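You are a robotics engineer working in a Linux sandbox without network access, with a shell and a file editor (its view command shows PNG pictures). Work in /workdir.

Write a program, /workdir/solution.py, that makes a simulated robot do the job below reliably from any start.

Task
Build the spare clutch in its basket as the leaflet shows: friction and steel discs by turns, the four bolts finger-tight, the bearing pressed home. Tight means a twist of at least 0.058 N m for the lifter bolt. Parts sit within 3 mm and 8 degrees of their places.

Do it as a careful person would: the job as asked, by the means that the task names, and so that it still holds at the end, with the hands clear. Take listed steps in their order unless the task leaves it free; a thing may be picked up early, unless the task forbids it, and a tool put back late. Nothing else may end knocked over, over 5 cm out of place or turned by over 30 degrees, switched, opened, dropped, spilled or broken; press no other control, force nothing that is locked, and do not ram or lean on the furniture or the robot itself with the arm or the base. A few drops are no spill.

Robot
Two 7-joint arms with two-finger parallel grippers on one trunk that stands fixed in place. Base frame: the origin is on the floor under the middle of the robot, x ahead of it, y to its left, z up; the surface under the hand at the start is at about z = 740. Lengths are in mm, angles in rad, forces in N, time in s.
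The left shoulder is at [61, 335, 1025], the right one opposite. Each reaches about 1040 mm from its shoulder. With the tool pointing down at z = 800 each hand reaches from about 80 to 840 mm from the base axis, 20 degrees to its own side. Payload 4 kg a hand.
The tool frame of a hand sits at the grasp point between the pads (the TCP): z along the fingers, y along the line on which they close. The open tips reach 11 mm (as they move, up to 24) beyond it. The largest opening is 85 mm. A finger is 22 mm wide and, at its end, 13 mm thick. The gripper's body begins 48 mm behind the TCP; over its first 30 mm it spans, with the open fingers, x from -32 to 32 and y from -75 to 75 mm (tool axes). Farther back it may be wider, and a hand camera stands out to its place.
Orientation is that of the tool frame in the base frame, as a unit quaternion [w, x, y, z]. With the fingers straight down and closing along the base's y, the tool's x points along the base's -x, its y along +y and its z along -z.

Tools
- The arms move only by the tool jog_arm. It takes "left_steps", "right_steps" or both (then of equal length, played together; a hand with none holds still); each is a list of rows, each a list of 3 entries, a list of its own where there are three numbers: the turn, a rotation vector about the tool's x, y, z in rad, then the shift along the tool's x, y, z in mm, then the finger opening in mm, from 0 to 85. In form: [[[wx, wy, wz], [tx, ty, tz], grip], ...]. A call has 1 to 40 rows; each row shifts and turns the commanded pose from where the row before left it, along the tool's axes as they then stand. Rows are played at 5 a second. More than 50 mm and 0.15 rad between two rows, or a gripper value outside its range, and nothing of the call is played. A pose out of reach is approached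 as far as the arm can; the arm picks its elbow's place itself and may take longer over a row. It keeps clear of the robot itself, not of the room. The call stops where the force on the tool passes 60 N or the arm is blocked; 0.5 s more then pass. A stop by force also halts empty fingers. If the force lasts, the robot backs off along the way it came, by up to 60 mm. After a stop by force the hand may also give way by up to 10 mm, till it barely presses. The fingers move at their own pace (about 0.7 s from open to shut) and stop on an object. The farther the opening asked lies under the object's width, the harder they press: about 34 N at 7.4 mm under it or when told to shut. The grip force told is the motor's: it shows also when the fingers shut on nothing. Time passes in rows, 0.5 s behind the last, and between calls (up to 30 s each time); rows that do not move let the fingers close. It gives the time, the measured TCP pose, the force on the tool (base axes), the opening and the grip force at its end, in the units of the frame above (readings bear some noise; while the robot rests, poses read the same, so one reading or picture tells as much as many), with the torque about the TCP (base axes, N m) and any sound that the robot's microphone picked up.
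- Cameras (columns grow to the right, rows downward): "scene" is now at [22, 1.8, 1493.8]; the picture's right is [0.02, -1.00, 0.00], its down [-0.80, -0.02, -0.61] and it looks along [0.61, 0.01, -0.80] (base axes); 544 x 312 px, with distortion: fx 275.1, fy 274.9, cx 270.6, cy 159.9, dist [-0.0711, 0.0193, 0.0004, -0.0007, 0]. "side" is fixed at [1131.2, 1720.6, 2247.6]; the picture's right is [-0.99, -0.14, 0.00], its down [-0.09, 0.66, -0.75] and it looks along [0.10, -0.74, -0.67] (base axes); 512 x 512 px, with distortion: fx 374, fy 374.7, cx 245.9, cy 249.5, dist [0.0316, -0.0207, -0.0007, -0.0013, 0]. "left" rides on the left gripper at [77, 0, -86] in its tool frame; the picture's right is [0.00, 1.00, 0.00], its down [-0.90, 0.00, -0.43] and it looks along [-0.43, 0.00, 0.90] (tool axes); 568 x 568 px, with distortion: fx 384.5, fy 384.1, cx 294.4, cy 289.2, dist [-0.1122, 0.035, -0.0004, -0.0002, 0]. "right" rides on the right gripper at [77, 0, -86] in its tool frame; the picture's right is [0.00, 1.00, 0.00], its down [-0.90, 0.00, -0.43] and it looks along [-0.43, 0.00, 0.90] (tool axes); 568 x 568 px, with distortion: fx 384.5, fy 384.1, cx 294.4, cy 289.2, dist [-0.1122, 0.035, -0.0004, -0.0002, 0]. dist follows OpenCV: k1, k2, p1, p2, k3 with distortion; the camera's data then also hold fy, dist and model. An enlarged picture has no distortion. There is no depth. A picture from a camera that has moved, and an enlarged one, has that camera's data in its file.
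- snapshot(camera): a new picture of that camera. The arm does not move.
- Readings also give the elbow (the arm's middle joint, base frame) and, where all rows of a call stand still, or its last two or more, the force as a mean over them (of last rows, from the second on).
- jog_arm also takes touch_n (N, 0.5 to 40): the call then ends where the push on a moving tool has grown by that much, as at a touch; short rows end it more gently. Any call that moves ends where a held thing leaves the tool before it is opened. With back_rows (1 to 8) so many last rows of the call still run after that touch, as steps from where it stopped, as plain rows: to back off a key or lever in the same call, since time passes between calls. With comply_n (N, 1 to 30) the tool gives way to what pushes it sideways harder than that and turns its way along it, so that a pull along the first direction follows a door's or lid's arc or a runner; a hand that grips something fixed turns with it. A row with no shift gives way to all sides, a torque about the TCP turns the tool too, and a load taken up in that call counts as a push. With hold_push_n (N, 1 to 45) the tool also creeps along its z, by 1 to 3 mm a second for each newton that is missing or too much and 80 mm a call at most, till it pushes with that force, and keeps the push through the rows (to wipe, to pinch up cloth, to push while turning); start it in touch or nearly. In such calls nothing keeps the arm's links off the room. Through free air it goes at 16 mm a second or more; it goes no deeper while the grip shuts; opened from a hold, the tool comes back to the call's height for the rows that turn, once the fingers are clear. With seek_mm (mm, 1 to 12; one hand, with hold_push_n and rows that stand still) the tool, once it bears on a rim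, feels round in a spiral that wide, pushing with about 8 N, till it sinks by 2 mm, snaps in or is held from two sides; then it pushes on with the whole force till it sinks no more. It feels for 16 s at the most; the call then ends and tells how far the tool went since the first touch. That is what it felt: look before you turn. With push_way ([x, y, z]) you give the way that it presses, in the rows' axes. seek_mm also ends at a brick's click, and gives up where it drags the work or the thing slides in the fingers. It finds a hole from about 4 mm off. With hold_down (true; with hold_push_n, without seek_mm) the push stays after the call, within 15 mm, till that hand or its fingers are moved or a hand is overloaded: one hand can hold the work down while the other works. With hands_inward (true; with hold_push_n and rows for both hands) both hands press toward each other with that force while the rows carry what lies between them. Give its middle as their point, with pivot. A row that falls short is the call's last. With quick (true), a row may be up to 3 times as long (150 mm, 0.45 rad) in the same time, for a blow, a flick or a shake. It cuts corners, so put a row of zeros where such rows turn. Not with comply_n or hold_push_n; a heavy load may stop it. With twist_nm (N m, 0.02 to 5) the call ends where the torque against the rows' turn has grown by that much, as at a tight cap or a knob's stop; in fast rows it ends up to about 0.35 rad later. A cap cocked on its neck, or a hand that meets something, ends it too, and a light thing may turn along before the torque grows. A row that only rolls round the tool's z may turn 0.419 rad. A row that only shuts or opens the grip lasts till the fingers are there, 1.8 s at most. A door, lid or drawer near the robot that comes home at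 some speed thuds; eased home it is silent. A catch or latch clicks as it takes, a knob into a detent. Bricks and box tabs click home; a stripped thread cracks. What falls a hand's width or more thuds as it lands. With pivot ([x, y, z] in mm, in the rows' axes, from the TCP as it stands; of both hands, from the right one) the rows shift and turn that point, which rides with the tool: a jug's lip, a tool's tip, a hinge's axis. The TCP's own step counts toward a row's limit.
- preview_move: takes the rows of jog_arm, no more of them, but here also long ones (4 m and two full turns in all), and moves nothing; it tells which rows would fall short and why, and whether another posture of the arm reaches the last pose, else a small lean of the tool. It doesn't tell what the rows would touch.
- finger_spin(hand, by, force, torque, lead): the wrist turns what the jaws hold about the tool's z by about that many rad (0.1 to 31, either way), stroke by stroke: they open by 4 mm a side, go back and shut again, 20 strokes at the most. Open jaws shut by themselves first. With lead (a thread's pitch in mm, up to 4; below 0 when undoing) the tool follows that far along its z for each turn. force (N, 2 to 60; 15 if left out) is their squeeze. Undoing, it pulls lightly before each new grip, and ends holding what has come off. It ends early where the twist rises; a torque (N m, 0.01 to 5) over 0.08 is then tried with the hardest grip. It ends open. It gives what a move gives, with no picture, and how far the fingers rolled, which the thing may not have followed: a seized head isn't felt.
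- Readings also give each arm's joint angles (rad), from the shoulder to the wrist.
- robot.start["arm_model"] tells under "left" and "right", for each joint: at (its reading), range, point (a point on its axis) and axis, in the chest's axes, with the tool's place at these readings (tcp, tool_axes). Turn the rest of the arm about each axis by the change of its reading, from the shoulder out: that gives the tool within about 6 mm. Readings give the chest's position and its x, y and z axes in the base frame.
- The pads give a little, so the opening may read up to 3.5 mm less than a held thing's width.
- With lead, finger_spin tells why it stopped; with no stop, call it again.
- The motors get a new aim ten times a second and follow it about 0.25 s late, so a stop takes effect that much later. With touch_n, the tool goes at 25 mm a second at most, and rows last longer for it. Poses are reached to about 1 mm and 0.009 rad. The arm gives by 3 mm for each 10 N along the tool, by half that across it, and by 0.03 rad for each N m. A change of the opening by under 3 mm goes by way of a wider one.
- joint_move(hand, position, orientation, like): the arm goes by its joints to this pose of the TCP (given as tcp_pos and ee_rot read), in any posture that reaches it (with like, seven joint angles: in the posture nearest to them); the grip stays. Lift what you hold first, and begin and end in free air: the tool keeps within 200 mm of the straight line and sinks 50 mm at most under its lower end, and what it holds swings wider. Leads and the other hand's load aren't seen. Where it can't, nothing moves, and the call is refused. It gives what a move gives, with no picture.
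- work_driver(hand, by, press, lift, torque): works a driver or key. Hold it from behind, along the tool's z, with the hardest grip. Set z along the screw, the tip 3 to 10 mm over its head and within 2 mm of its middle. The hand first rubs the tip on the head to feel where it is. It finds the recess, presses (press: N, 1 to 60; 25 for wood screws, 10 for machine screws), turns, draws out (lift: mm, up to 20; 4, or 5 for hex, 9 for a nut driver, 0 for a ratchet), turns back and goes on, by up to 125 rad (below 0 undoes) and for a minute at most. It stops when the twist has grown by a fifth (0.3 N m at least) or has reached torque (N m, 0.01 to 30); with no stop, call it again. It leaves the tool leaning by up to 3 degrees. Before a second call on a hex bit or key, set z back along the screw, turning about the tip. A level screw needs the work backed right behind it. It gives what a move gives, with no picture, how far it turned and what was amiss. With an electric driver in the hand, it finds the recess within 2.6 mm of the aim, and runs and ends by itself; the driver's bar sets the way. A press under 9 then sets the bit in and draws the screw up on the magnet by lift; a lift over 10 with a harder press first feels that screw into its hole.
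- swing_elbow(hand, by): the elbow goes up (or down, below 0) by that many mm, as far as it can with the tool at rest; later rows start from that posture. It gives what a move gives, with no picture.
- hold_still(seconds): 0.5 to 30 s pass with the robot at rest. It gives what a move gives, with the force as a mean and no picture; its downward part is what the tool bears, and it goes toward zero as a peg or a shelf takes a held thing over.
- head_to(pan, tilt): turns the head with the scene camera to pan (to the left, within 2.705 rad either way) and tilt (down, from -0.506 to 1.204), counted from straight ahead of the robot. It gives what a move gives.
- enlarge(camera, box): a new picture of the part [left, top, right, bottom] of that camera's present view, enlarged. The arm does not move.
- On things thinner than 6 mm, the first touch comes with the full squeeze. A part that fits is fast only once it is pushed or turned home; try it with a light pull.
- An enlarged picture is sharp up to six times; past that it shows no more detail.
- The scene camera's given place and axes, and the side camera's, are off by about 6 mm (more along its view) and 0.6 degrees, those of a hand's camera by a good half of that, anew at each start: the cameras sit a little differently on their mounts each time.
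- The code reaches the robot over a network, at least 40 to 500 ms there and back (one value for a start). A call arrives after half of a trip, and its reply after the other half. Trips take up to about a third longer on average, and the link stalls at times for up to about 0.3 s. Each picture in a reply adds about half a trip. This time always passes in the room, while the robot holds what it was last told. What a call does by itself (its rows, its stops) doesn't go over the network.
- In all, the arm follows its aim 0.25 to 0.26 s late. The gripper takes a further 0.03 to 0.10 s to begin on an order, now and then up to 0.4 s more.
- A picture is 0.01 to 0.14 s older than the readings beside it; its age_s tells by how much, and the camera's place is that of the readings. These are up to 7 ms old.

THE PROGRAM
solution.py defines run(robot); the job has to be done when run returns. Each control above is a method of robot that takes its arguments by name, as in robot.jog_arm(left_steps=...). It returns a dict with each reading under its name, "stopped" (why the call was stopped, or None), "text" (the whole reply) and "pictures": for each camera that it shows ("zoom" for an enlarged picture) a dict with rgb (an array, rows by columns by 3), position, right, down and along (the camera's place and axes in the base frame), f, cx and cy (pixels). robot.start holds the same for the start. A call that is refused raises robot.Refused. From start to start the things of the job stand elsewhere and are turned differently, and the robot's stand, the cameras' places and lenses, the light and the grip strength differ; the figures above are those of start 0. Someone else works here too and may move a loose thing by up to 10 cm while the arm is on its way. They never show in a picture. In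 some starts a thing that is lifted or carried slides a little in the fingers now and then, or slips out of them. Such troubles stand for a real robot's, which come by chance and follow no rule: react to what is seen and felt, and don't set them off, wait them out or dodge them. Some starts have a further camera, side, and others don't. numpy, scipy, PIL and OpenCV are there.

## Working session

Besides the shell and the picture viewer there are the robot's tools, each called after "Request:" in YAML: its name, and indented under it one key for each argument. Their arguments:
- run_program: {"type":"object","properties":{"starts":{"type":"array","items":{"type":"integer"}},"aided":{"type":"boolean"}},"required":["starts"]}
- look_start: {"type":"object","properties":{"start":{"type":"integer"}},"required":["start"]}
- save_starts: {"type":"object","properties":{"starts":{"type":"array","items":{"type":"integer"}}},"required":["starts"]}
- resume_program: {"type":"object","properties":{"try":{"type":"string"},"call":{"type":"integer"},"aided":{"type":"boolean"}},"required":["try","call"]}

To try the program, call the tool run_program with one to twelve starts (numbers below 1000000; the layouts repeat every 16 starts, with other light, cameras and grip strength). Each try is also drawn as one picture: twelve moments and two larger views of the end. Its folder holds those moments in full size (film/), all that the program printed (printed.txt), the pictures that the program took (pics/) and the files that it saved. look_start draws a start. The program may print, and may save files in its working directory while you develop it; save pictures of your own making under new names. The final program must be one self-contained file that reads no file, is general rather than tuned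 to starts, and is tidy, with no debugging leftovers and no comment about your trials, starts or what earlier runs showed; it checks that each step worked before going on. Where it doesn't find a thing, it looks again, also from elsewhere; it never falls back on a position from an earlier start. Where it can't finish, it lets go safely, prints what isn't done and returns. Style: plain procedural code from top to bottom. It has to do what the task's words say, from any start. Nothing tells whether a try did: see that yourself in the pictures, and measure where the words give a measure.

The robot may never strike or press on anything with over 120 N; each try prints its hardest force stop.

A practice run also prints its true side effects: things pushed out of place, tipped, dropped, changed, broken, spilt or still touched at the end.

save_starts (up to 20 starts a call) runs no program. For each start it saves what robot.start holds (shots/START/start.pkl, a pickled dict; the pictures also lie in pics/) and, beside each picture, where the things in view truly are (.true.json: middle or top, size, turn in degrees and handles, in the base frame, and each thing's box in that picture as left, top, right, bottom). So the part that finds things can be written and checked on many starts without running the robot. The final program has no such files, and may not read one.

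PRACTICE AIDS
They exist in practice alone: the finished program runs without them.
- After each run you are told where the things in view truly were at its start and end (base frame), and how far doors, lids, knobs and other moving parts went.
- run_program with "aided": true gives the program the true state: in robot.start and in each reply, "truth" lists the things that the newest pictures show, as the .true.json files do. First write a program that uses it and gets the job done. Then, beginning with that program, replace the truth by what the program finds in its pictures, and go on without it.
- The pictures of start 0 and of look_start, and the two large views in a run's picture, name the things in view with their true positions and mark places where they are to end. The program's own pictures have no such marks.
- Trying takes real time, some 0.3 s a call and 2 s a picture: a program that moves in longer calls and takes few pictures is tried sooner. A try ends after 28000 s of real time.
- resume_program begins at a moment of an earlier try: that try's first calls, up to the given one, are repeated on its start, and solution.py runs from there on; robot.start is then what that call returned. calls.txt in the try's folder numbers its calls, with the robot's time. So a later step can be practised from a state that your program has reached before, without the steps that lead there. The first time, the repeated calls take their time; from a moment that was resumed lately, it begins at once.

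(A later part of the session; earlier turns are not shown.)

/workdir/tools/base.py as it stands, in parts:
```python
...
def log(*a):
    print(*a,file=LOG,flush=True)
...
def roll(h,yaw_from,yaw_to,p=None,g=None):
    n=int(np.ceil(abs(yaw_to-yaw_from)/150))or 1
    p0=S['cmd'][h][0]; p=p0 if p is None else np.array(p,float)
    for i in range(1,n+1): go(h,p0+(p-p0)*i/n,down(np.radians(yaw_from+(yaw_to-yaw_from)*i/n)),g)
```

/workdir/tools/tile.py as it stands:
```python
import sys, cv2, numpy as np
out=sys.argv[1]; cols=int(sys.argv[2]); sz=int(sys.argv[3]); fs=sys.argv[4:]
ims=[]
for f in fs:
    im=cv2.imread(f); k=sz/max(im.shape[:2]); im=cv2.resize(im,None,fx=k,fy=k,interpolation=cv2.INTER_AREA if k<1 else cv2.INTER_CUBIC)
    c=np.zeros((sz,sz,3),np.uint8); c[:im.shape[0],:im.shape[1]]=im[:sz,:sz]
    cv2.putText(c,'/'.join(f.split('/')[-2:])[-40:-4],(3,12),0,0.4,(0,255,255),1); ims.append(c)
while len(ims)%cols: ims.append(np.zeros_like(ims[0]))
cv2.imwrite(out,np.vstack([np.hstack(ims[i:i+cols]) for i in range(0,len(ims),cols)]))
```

View /workdir/out/a.png

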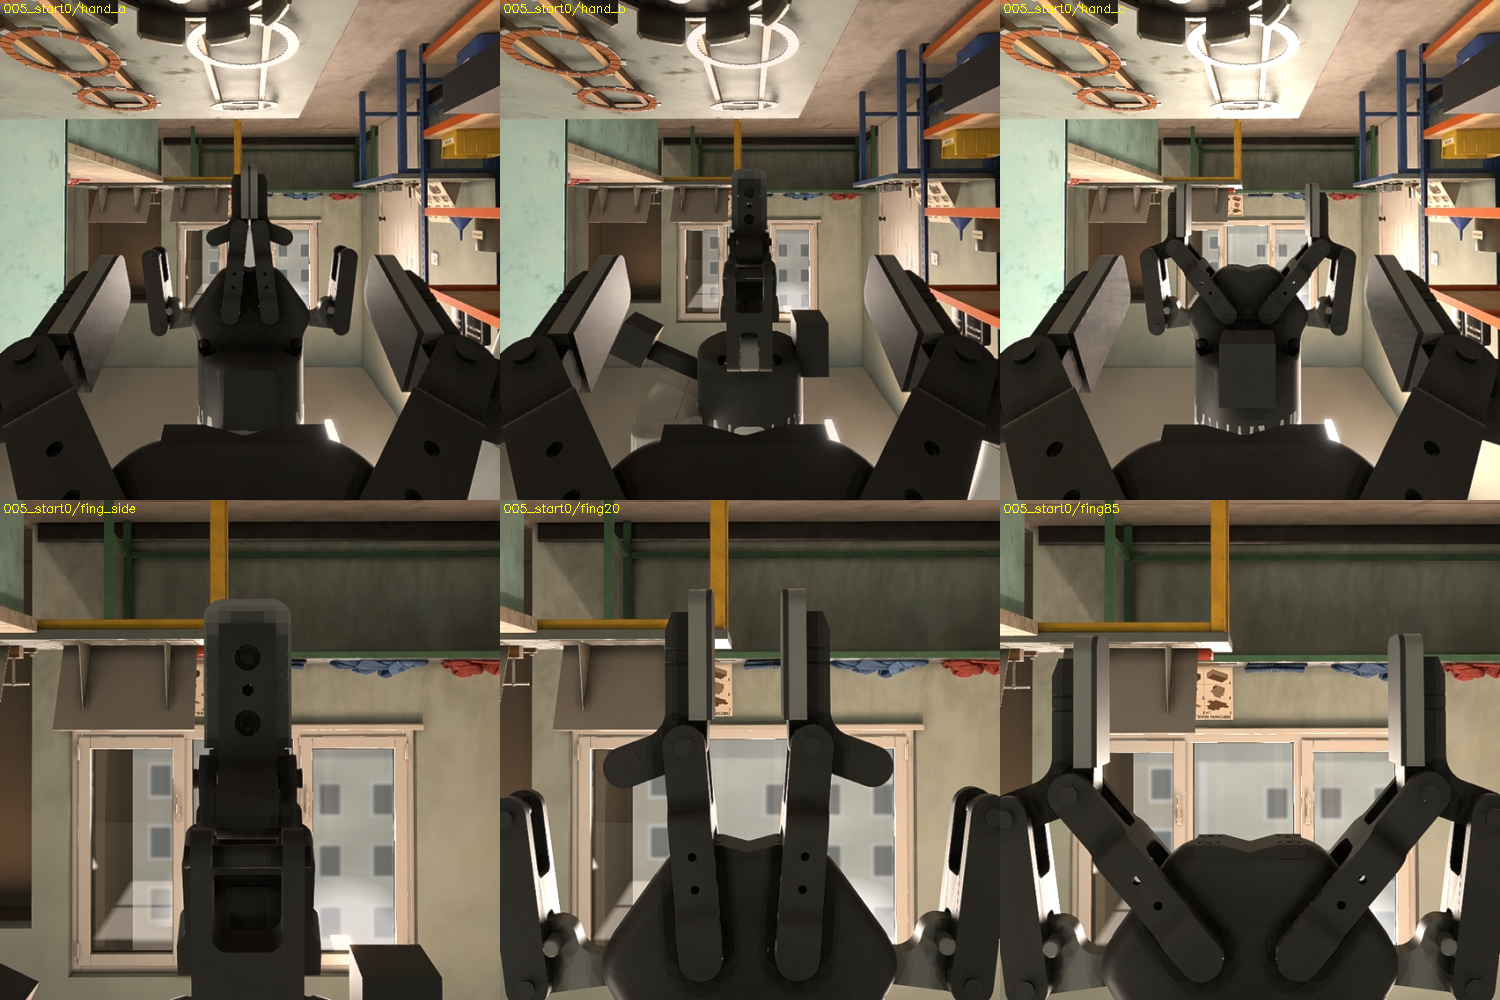

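```bash
cd /workdir && python tools/tile.py out/a.png 3 500 runs/005_start0/calL?.png; python - <<'E'
import pickle
for i in range(6):
    p=pickle.load(open(f'runs/005_start0/calL{i}.pkl','rb')); print({k:v for k,v in p.items() if k not in('rgb','tool','truth')})
st=pickle.load(open('shots/0/start.pkl','rb'))
for c,p in st['pictures'].items(): print(c,{k:v for k,v in p.items() if k not in('rgb',)})
print([k for k in st])
E
python tools/tile.py out/b.png 4 400 shots/{0,1,2,3,4,5,6,7,8,9,10,11,12,13,14,15}/pics/000_right.png
```

```text
{'position': array([484.3,  -6.4, 992.7]), 'right': array([-2.934e-01,  9.559e-01, -2.000e-04]), 'down': array([0.9279, 0.2848, 0.2407]), 'along': array([ 0.2301,  0.0703, -0.9706]), 'f': 596.5, 'cx': 284.4, 'cy': 283.2, 'age_s': 0.035}
{'position': array([534.9, -64.9, 986.7]), 'right': array([-1.e+00, -3.e-04, -1.e-04]), 'down': array([-2.000e-04,  9.413e-01,  3.374e-01]), 'along': array([-0.    ,  0.3374, -0.9413]), 'f': 596.0, 'cx': 283.6, 'cy': 285.7, 'age_s': 0.014}
{'position': array([666.6,   8.2, 955.8]), 'right': array([-5.7e-03, -1.0e+00, -6.0e-04]), 'down': array([-0.8009,  0.0043,  0.5987]), 'along': array([-0.5987,  0.0039, -0.8009]), 'f': 597.9, 'cx': 285.3, 'cy': 283.1, 'age_s': 0.029}
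{'position': array([536.1,  83.3, 986.4]), 'right': array([ 9.999e-01, -1.330e-02, -6.000e-04]), 'down': array([-0.0123, -0.9411,  0.338 ]), 'along': array([-0.005 , -0.3379, -0.9412]), 'f': 596.0, 'cx': 284.5, 'cy': 285.7, 'age_s': 0.037}
{'position': array([537.1, 158. , 941.4]), 'right': array([ 0.9999, -0.0143, -0.0021]), 'down': array([-0.009 , -0.7343,  0.6787]), 'along': array([-0.0113, -0.6786, -0.7343]), 'f': 597.9, 'cx': 285.3, 'cy': 286.5, 'age_s': 0.045}
{'position': array([629.6,   9.1, 977.8]), 'right': array([-9.0e-04, -1.0e+00,  2.1e-03]), 'down': array([-0.9021,  0.0017,  0.4315]), 'along': array([-0.4315, -0.0015, -0.9021]), 'f': 598.4, 'cx': 285.3, 'cy': 284.0, 'age_s': 0.032}
scene {'position': array([  22. ,    1.8, 1493.8]), 'right': array([ 0.0227, -0.9997,  0.    ]), 'down': array([-0.795 , -0.018 , -0.6063]), 'along': array([ 0.6061,  0.0137, -0.7952]), 'f': 275.1, 'cx': 270.6, 'cy': 159.9, 'fy': 274.9, 'dist': array([-0.0711,  0.0193,  0.0004, -0.0007,  0.    ]), 'model': 'radial', 'age_s': 0.021}
right {'position': array([ 369.9, -309.5, 1185.8]), 'right': array([3.e-04, 1.e+00, 2.e-04]), 'down': array([ 9.028e-01, -3.000e-04,  4.301e-01]), 'along': array([ 4.301e-01,  1.000e-04, -9.028e-01]), 'f': 384.5, 'cx': 294.4, 'cy': 289.2, 'fy': 384.1, 'dist': array([-0.1122,  0.035 , -0.0004, -0.0002,  0.    ]), 'model': 'radial', 'age_s': 0.037}
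left {'position': array([ 454.8,  111.3, 1110.3]), 'right': array([-1.e-04,  1.e+00,  3.e-04]), 'down': array([ 0.9029, -0.    ,  0.4298]), 'along': array([ 4.298e-01,  3.000e-04, -9.029e-01]), 'f': 384.5, 'cx': 294.4, 'cy': 289.2, 'fy': 384.1, 'dist': array([-0.1122,  0.035 , -0.0004, -0.0002,  0.    ]), 'model': 'radial', 'age_s': 0.045}
side {'position': array([1131.2, 1720.6, 2247.6]), 'right': array([-0.9903, -0.1392,  0.    ]), 'down': array([-0.0926,  0.6586, -0.7468]), 'along': array([ 0.1039, -0.7395, -0.6651]), 'f': 374.0, 'cx': 245.9, 'cy': 249.5, 'fy': 374.7, 'dist': array([ 0.0316, -0.0207, -0.0007, -0.0013,  0.    ]), 'model': 'radial', 'age_s': 0.035}
['stopped', 'text', 'time_s', 'left_tcp_pos', 'left_ee_rot', 'left_force', 'left_moment', 'left_grip_width', 'left_grasp_force', 'left_joint angles', 'left_elbow', 'right_tcp_pos', 'right_ee_rot', 'right_force', 'right_moment', 'right_grip_width', 'right_grasp_force', 'right_joint angles', 'right_elbow', 'chest position', 'chest axes', 'head pan, tilt', 'pictures', 'arm_model']
```

View /workdir/out/a.png

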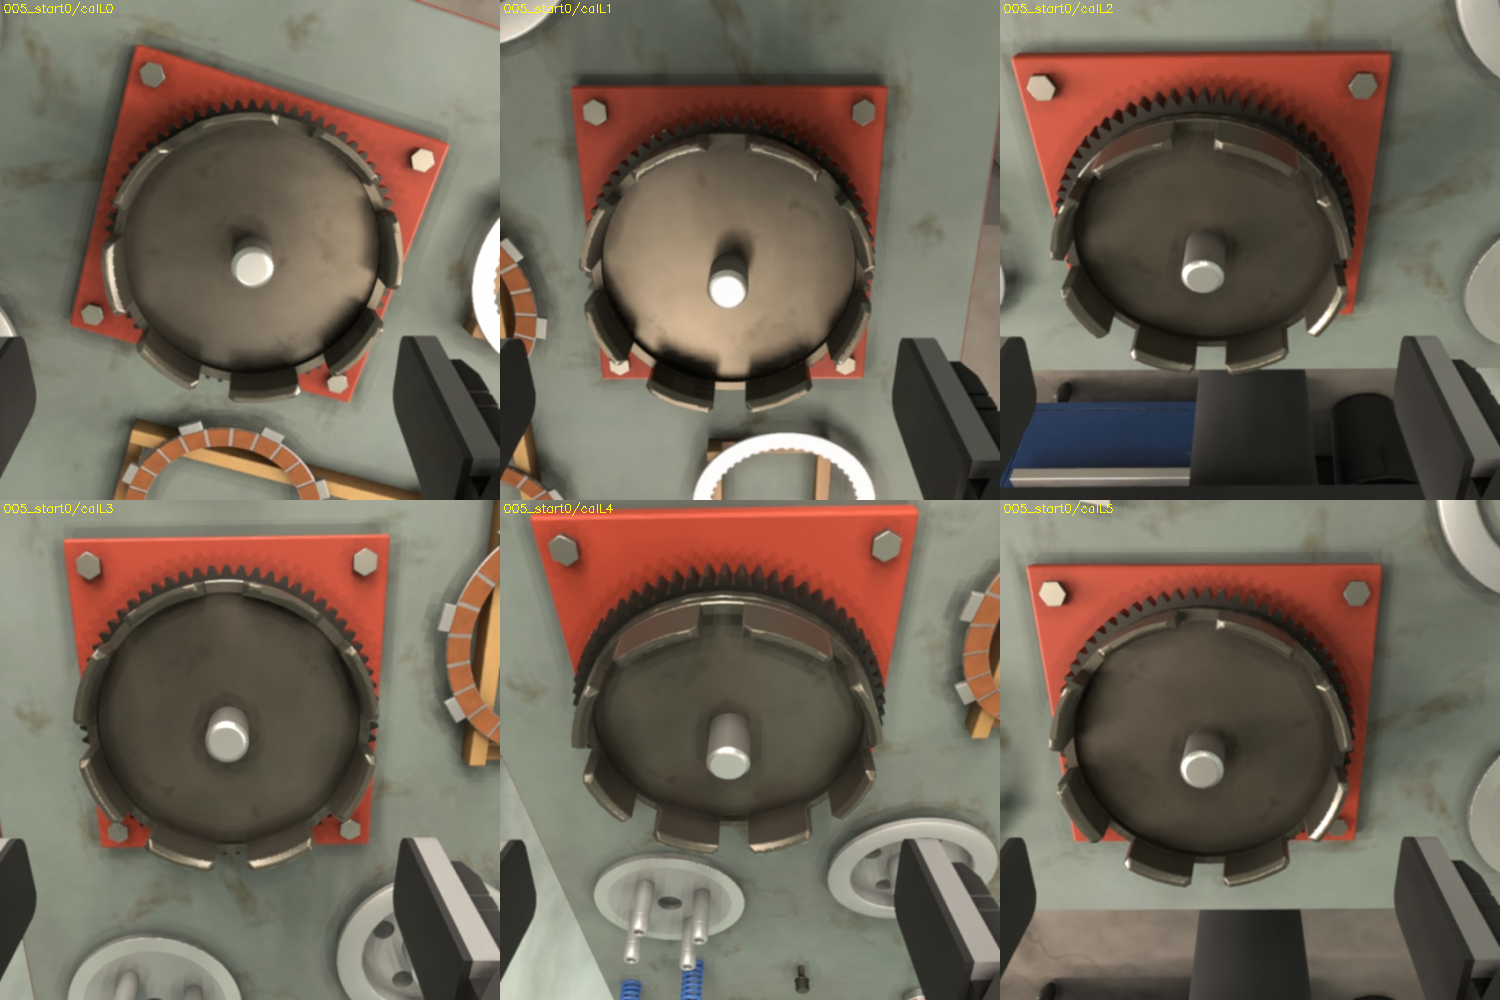

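View /workdir/out/b.png

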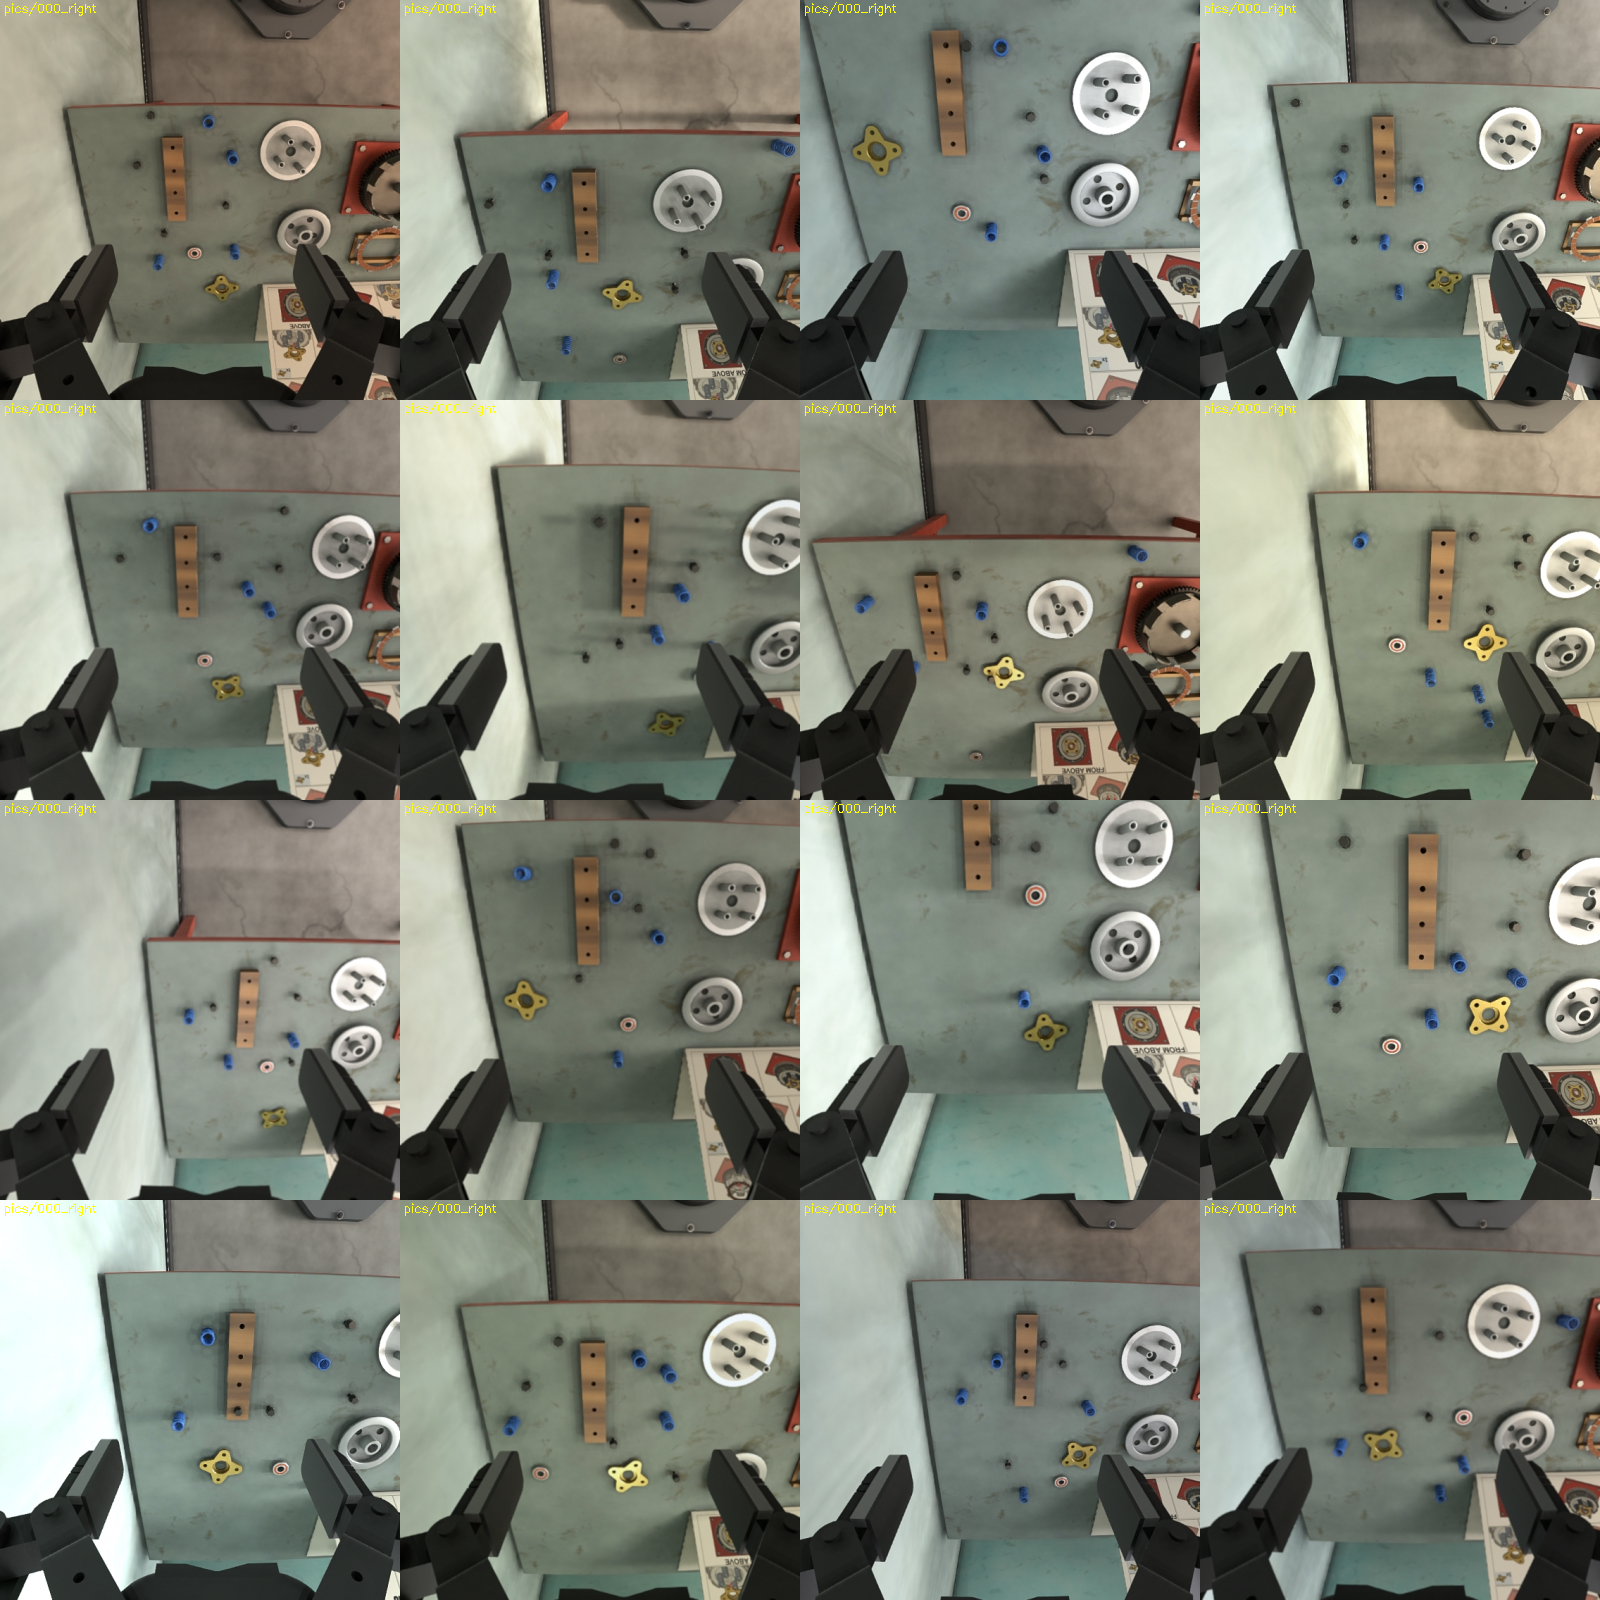

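```bash
mkdir -p /workdir/src && cd /workdir && cat > src/10_head.py <<'E'
"""Builds the spare clutch in its basket, in the order that the leaflet shows.

Lengths are in mm and poses are 4 x 4 matrices.  A part's own frame has its
origin in the middle of its underside and z along its axis; the bench frame is
the basket's, with its origin on the table top.
"""
import cv2
import numpy as np
from scipy.optimize import least_squares
from scipy.spatial.transform import Rotation

HANDS = ('left', 'right')
state = {}


class Trouble(Exception):
    """A step did not work out."""


# ---------------------------------------------------------------- poses

def shift(x=0.0, y=0.0, z=0.0):
    pose = np.eye(4)
    pose[:3, 3] = x, y, z
    return pose


def screw(move):
    """The pose for a shift followed by a rotation vector, six numbers in all."""
    pose = shift(*move[:3])
    pose[:3, :3] = cv2.Rodrigues(np.array(move[3:6], float))[0]
    return pose


def turn(axis, degrees):
    return screw(np.radians(degrees) * np.eye(6)[3 + 'xyz'.index(axis)])


def inverse(pose):
    return np.linalg.inv(pose)


def moved(pose, points):
    return np.asarray(points, float) @ pose[:3, :3].T + pose[:3, 3]


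def placed(pose, position):
    """The pose with its origin put at the position."""
    return shift(*(position - pose[:3, 3])) @ pose


def about(pose, move):
    """The pose shifted and turned along the base axes, about its own origin."""
    return placed(screw(move) @ pose, pose[:3, 3] + move[:3])


def rotation_vector(pose):
    return Rotation.from_matrix(pose[..., :3, :3]).as_rotvec()


def lean(pose):
    """Degrees between the pose's z and the vertical."""
    return np.degrees(np.arccos(np.clip(pose[2, 2], -1, 1)))


def heading(pose):
    return np.degrees(np.arctan2(pose[1, 0] - pose[0, 1], pose[0, 0] + pose[1, 1]))


def wrapped(degrees, period):
    return (degrees + period / 2) % period - period / 2


def apart(a, b):
    """Level distance between the origins of two poses."""
    return np.hypot(*(a[:2, 3] - b[:2, 3]))


DOWN = turn('y', 180)

E
cat > src/20_shapes.py <<'E'

# ---------------------------------------------------------------- shapes

CELL = 0.2


def circle(radius, x=0.0, y=0.0, corners=72, first=0.0):
    angles = np.radians(first + np.arange(corners) * 360 / corners)
    return np.c_[x + radius * np.cos(angles), y + radius * np.sin(angles)]


def repeated(outline, times):
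    """The closed outline that this piece makes when it is repeated round the axis."""
    piece = np.c_[outline, np.zeros(len(outline))]
    return np.vstack([moved(turn('z', 360 * k / times), piece)[:, :2] for k in range(times)])


def toothed(inner, outer, width, teeth):
    """A circle with square teeth (or slots, where outer is the smaller radius)."""
    root = np.arcsin(width / 2 / inner)
    angles = np.linspace(root, 2 * np.pi / teeth - root, 7)
    tip = np.sqrt(outer ** 2 - width ** 2 / 4)
    return repeated(np.vstack([[[tip, -width / 2], [tip, width / 2]],
                               inner * np.c_[np.cos(angles), np.sin(angles)]]), teeth)


def cells(shape, points):
    index = np.rint((points[..., :2] + shape['radius'] + 2) / CELL).astype(int)
    index = np.clip(index, 0, len(shape['top']) - 1)
    return index[..., 1], index[..., 0]


def shape_of(*layers):
    """Height maps and edges of a part, given as (outline, bottom, top) painted one over another."""
    radius = max(np.hypot(*outline.T).max() for outline, _, _ in layers)
    size = int((2 * radius + 4) / CELL) + 1
    shape = dict(radius=radius, height=max(top for _, _, top in layers), walls=[],
                 bottom=np.full((size, size), 999, np.float32), top=np.full((size, size), -999, np.float32))
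    for outline, bottom, top in layers:
        corners = [np.rint((outline + radius + 2) / CELL * 16).astype(np.int32)]
        cv2.fillPoly(shape['bottom'], corners, bottom if top > bottom else 999, shift=4)
        cv2.fillPoly(shape['top'], corners, top if top > bottom else -999, shift=4)
    shape['spacing'] = np.clip(radius / 25, 0.5, 2.0)
    rims = []
    for outline, _, _ in layers:
        sides = np.roll(outline, -1, 0) - outline
        run = np.r_[0, np.cumsum(np.hypot(*sides.T))]
        at = np.arange(0.5, int(run[-1] / shape['spacing'])) * run[-1] / int(run[-1] / shape['spacing'])
        side = np.searchsorted(run, at) - 1
        along = sides[side] / np.hypot(*sides[side].T)[:, None]
        points = outline[side] + along * (at - run[side])[:, None]
        outward = 0.35 * np.c_[along[:, 1], -along[:, 0]]
        for face, sign in (('top', 1), ('bottom', -1)):
            inside, outside = (sign * shape[face][cells(shape, points + way * outward)] for way in (-1, 1))
            proud, sunk = np.maximum(inside, outside), np.minimum(inside, outside)
            for level, shows in ((proud, proud - sunk > 0.05), (sunk, (proud - sunk > 2.5) & (sunk > -999))):
                rims.append(np.c_[points, sign * level, along, 0 * level][shows])
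        inside, outside = cells(shape, points - outward), cells(shape, points + outward)
        low, high = np.median(shape['bottom'][inside]), np.median(shape['top'][inside])
        around_low, around_high = np.median(shape['bottom'][outside]), np.median(shape['top'][outside])
        for start, end in {(max(low, around_high), high), (low, min(high, around_low))}:
            if end - start > 4:
                shape['walls'].append((outline, np.arange(start + 1, end - 0.5, shape['spacing'])))
    shape['rims'] = np.vstack(rims)
    shape['top'] = cv2.erode(shape['top'], np.ones((3, 3)))
    shape['bottom'] = cv2.dilate(shape['bottom'], np.ones((3, 3)))
    return shape


def edges_seen(shape, eye):
    """Points and directions of the edges that show from the eye, all in the part's frame."""
    edges = [shape['rims']]
    for outline, levels in shape['walls']:
        side, sight = np.roll(outline, -1, 0) - outline, eye[:2] - outline
        facing = side[:, 0] * sight[:, 1] > side[:, 1] * sight[:, 0]
        for x, y in outline[facing != np.roll(facing, 1)]:
            edges.append([[x, y, z, 0, 0, 1] for z in levels])
    edges = np.vstack(edges)
    sight = eye - edges[:, :3]
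    sight /= np.linalg.norm(sight, axis=1, keepdims=True)
    probes = edges[:, None, :3] + sight[:, None] * np.geomspace(0.7, 1.5 * shape['height'] + 5, 22)[:, None]
    cell = cells(shape, probes)
    covered = (probes[..., 2] < shape['top'][cell] - 0.1) & (probes[..., 2] > shape['bottom'][cell] + 0.1)
    edges = edges[~covered.any(1) & (np.abs((sight * edges[:, 3:]).sum(1)) < 0.97)]
    return edges[:, :3], edges[:, 3:]

E
cat > src/30_vision.py <<'E'

# ---------------------------------------------------------------- pictures

def view_of(picture, hand=None):
    """A picture without distortion, in log colour, with its camera's pose."""
    rgb = picture['rgb']
    lens = np.array([[picture['f'], 0, picture['cx']], [0, picture.get('fy', picture['f']), picture['cy']], [0, 0, 1]])
    if 'dist' in picture:
        rgb = cv2.undistort(rgb, lens, np.array(picture['dist']))
    camera = shift(*picture['position'])
    camera[:3, :3] = Rotation.from_matrix(np.c_[picture['right'], picture['down'], picture['along']]).as_matrix()
    image = np.log(cv2.GaussianBlur(rgb.astype(np.float32), (0, 0), 0.9) + 25)
    return dict(image=image, lens=lens, told=camera, hand=hand, clear=np.ones(rgb.shape[:2], np.float32))


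def camera_of(view):
    return view['told'] @ state['mount'].get(view['hand'], np.eye(4))


def pixels(view, points):
    """Where points of the camera's frame lie in the picture."""
    spots = points @ view['lens'].T
    return spots[..., :2] / np.maximum(spots[..., 2:], 1)


def sample(image, spots):
    spots = np.atleast_3d(spots).astype(np.float32)
    return cv2.remap(image, spots[..., 0], spots[..., 1], cv2.INTER_LINEAR, borderMode=cv2.BORDER_CONSTANT)


def outline_in(view, shape, in_camera):
    """The part's edges that this view shows: points, pixels, unit normals and pixels per mm."""
    points, along = edges_seen(shape, inverse(in_camera)[:3, 3])
    spots = pixels(view, moved(in_camera, points))
    along = pixels(view, moved(in_camera, points + 0.1 * along)) - spots
    normals = np.c_[-along[:, 1], along[:, 0]] / (np.hypot(*along.T)[:, None] + 1e-9)
    shown = sample(view['clear'], spots[None])[0] > 0.99
    return points[shown], spots[shown], normals[shown], view['lens'][0, 0] / max(in_camera[2, 3], 50)


def nearest_edges(view, spots, normals, reach):
    """Pixels from each spot to the likeliest edge along its normal, and how distinct that edge is."""
    steps = np.linspace(-1.5 * reach, 1.5 * reach, 2 * int(max(6, 1.5 * reach)) + 1)
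    line = spots[:, None] + normals[:, None] * steps[:, None]
    across, sideways = normals[:, None], np.c_[normals[:, 1], -normals[:, 0]][:, None]
    slope = sum(sample(view['image'], line + k * sideways + across) - sample(view['image'], line + k * sideways - across)
                for k in (-2, 0, 2)) / 3
    drift = sample(view['image'], line + sideways) - sample(view['image'], line - sideways)
    strength = np.linalg.norm(slope, axis=2) * (sample(view['clear'], line) > 0.99)
    clean = np.maximum(strength - np.linalg.norm(drift, axis=2), 0)
    before, middle, after = strength[:, :-2], strength[:, 1:-1], strength[:, 2:]
    merit = np.sqrt(clean[:, 1:-1]) * np.exp(-0.7 * (steps[1:-1] / reach) ** 2) * ((middle > before) & (middle >= after))
    rows, best = np.arange(len(spots)), merit.argmax(1)
    before, middle, after = before[rows, best], middle[rows, best], after[rows, best]
    miss = steps[best + 1] + (steps[1] - steps[0]) * 0.5 * (after - before) / np.maximum(2 * middle - before - after, 1e-6)
    clean = clean[rows, best + 1] * (merit[rows, best] > 0)
    return miss, clean ** 2 / (clean ** 2 + 0.04 ** 2)


def fit_edges(shape, views, in_camera, spread, reaches):
    """Adjusts the unknowns of in_camera(unknowns, view) until the part's edges lie on those of the views.

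    Returns them and, for each view, the share of the edges that it bears out.
    """
    unknowns, count = np.zeros(len(spread)), len(spread)
    for reach in reaches:
        rows = []
        for view in views:
            points, spots, normals, scale = outline_in(view, shape, in_camera(unknowns * spread, view))
            if len(points) < 12:
                return unknowns * spread, np.zeros(len(views))
            miss, weight = nearest_edges(view, spots, normals, max(reach * scale, 2.0))
            slopes = [((pixels(view, moved(in_camera((unknowns + nudge) * spread, view), points)) - spots) * normals).sum(1)
                      for nudge in 1e-3 * np.eye(count)]
            rows.append(np.c_[np.transpose(slopes) * 1e3 / scale, miss / scale, weight,
                              np.full(len(miss), max(reach / 2.5, 0.8 / scale))])
        slopes, (miss, weight, tolerance) = np.vstack(rows)[:, :count], np.vstack(rows)[:, count:].T
        step = np.zeros(count)
        for widen in (2, 1, 1, 1):
            trust = weight / (1 + ((miss - slopes @ step) / (widen * tolerance)) ** 2) ** 2 / (8 * tolerance ** 2)
            step = np.linalg.solve(slopes.T * trust @ slopes + np.eye(count), slopes.T * trust @ miss - unknowns)
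        unknowns += step
    support = [np.mean(row[:, -2] * np.exp(-0.25 * ((row[:, -3] - row[:, :count] @ step) / row[:, -1]) ** 2)) for row in rows]
    return unknowns * spread, np.array(support)

E
cat > tools/dbg.py <<'E'
import sys, glob, pickle, numpy as np, cv2, types
def load(extra=''):
    src=''.join(open(f).read() for f in sorted(glob.glob('/workdir/src/[1-8]*.py')))
    open('/workdir/out/cur.py','w').write(src+extra)
    sys.path.insert(0,'/workdir/out')
    import cur; cur.state.setdefault('mount',{}); return cur
def L(f): return pickle.load(open(f,'rb'))
def draw(m,view,items,zoom=1.0,text='',crop=None):
    im=np.clip(np.exp(view['image'])-25,0,255).astype(np.uint8)[:,:,::-1]
    im=(im*(0.6+0.4*view['clear'][...,None])).astype(np.uint8)
    im=np.ascontiguousarray(cv2.resize(im,None,fx=zoom,fy=zoom,interpolation=cv2.INTER_CUBIC))
    allp=[]
    for shape,pose in items:
        P,uv,n,sc=m.outline_in(view,shape,m.inverse(m.camera_of(view))@pose)
        allp.append(uv)
        for u in (uv+0.5)*zoom-0.5: cv2.circle(im,(int(u[0]*16),int(u[1]*16)),int(16*0.8),(0,255,0),-1,cv2.LINE_AA,4)
    if crop and allp and len(np.vstack(allp)):
        u=np.vstack(allp)*zoom; c=(u.min(0)+u.max(0))/2; r=(u.max(0)-u.min(0)).max()*0.62
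        M=np.array([[crop/2/r,0,crop/2-c[0]*crop/2/r],[0,crop/2/r,crop/2-c[1]*crop/2/r]])
        im=cv2.warpAffine(im,M,(crop,crop),flags=cv2.INTER_AREA)
    cv2.putText(im,text,(3,14),0,0.45,(0,255,255),1)
    return im
def sheet(ims,name,cols=3,size=None):
    if size: ims=[cv2.resize(i,(size,size),interpolation=cv2.INTER_AREA) for i in ims]
    ims=list(ims)
    while len(ims)%cols: ims.append(np.zeros_like(ims[0]))
    cv2.imwrite('/workdir/out/'+name+'.png',np.vstack([np.hstack(ims[i:i+cols]) for i in range(0,len(ims),cols)]))
np.set_printoptions(precision=2,suppress=True,linewidth=170)
E
cat > /tmp/t1.py <<'E'
import sys; sys.path.insert(0,'/workdir/tools')
from dbg import *
m=load(); from cur import *
def basket(half=70,h=8,gear=66,gz=22,ro=58,ri=54,top=59,floor=38,slot=15,sr=8,st=59,hb=60,hr=5.8,hz=12):
    return shape_of((circle(half*2**.5,corners=4,first=45),0,h),
      *[(circle(hr,x*hb,y*hb),0,hz) for x in(-1,1) for y in (-1,1)],
      (circle(gear),0,gz),(circle(ro),0,floor),(toothed(ro,ri-3,slot,8),0,top),(circle(ri),0,floor),(circle(sr),0,st))
sh=basket()
V=[view_of(L(f'/workdir/runs/005_start0/calL{i}.pkl'),'left') for i in range(6)]
B=shift(535,20,740)
x0=np.array([-10,0,3,0,0,0.])
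def ic(x,v): return inverse(v['told']@screw(x0+x[:6]))@B@screw([x[6],x[7],x[8],0,0,x[9]])
import time; t=time.time()
x,s=fit_edges(sh,V,ic,np.array([5,5,5,.01,.01,.01,5,5,5,.02]),[6,5,4,3,2,1.5,1,1,.7,.5,.5])
print(x0+x[:6],np.degrees(x[3:6]),x[6:],s,time.time()-t)
state['mount']['left']=screw(x0+x[:6]); P=B@screw([x[6],x[7],x[8],0,0,x[9]])
sheet([draw(m,v,[(sh,P)],1.4) for v in V[:4]],'a',2)
E
python /tmp/t1.py
```

```text
[-8.22  2.21 -0.3   0.    0.01  0.  ] [0.28 0.48 0.19] [-1.16  1.98  0.2   0.  ] [0.14 0.12 0.19 0.16 0.13 0.2 ] 2.521974563598633
```

View /workdir/out/a.png

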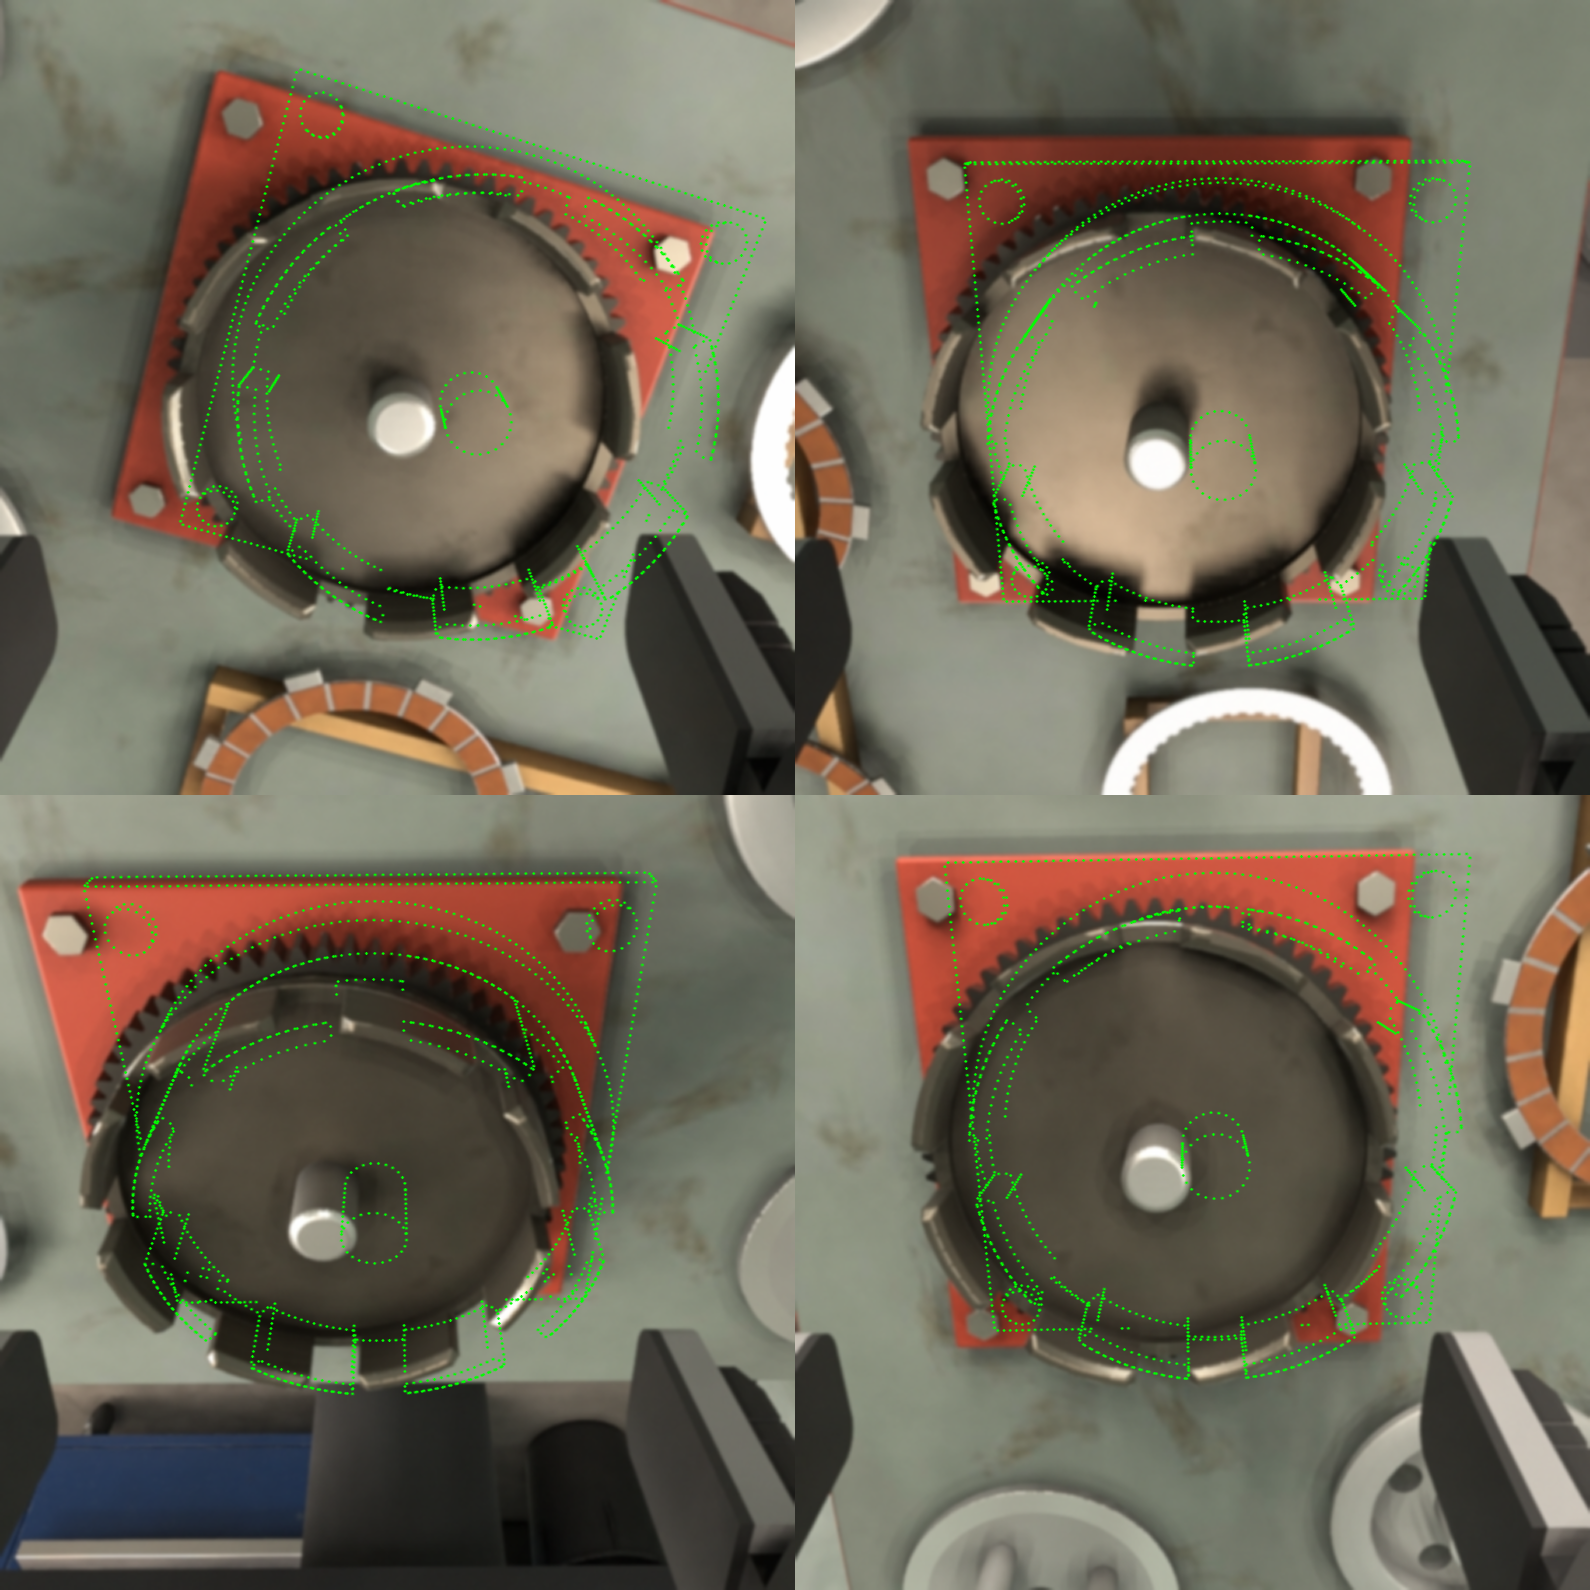

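```bash
cd /workdir && cat > /tmp/t2.py <<'E'
import sys; sys.path.insert(0,'/workdir/tools')
from dbg import *
from layouts import things,basket
m=load(); from cur import *
import matplotlib; matplotlib.use('Agg'); import matplotlib.pyplot as plt
E
python -c "import matplotlib" 2>&1; cat > /tmp/t2.py <<'E'
import sys; sys.path.insert(0,'/workdir/tools')
from dbg import *
from layouts import things,basket
m=load(); from cur import *
# chroma scatter of all table-area pixels in the start pictures, painted in their own colour
ims=[]
for s in range(16):
    st=L(f'/workdir/shots/{s}/start.pkl'); B=basket(s)
    can=np.full((400,400,3),255,np.uint8)
    for h in HANDS:
        v=view_of(st['pictures'][h]); 
        X,Y=np.meshgrid(np.arange(-120,235,1.),np.arange(-550,420,1.)); P=np.stack([X,Y,X*0+748],-1)+B
        uv=pixels(v,moved(inverse(camera_of(v)),P)); ok=sample(v['clear'],uv)>0.99
        c=sample(v['image'],uv)[ok]; warm=c[:,0]-c[:,2]; gr=c[:,1]-(c[:,0]+c[:,2])/2
        can[np.clip(200-gr*250,0,399).astype(int),np.clip(200+warm*150,0,399).astype(int)]=np.clip(np.exp(c)-25,0,255)[:,::-1]
    for w in (-1,-.5,0,.5,1): cv2.line(can,(int(200+w*150),0),(int(200+w*150),399),(200,200,200)); 
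    for g in (-.5,-.25,0,.25,.5): cv2.line(can,(0,int(200-g*250)),(399,int(200-g*250)),(200,200,200))
    ims.append(can)
sheet(ims,'a',4)
E
python /tmp/t2.py
```

```text
Traceback (most recent call last):
  File "<string>", line 1, in <module>
    import matplotlib
ModuleNotFoundError: No module named 'matplotlib'
```

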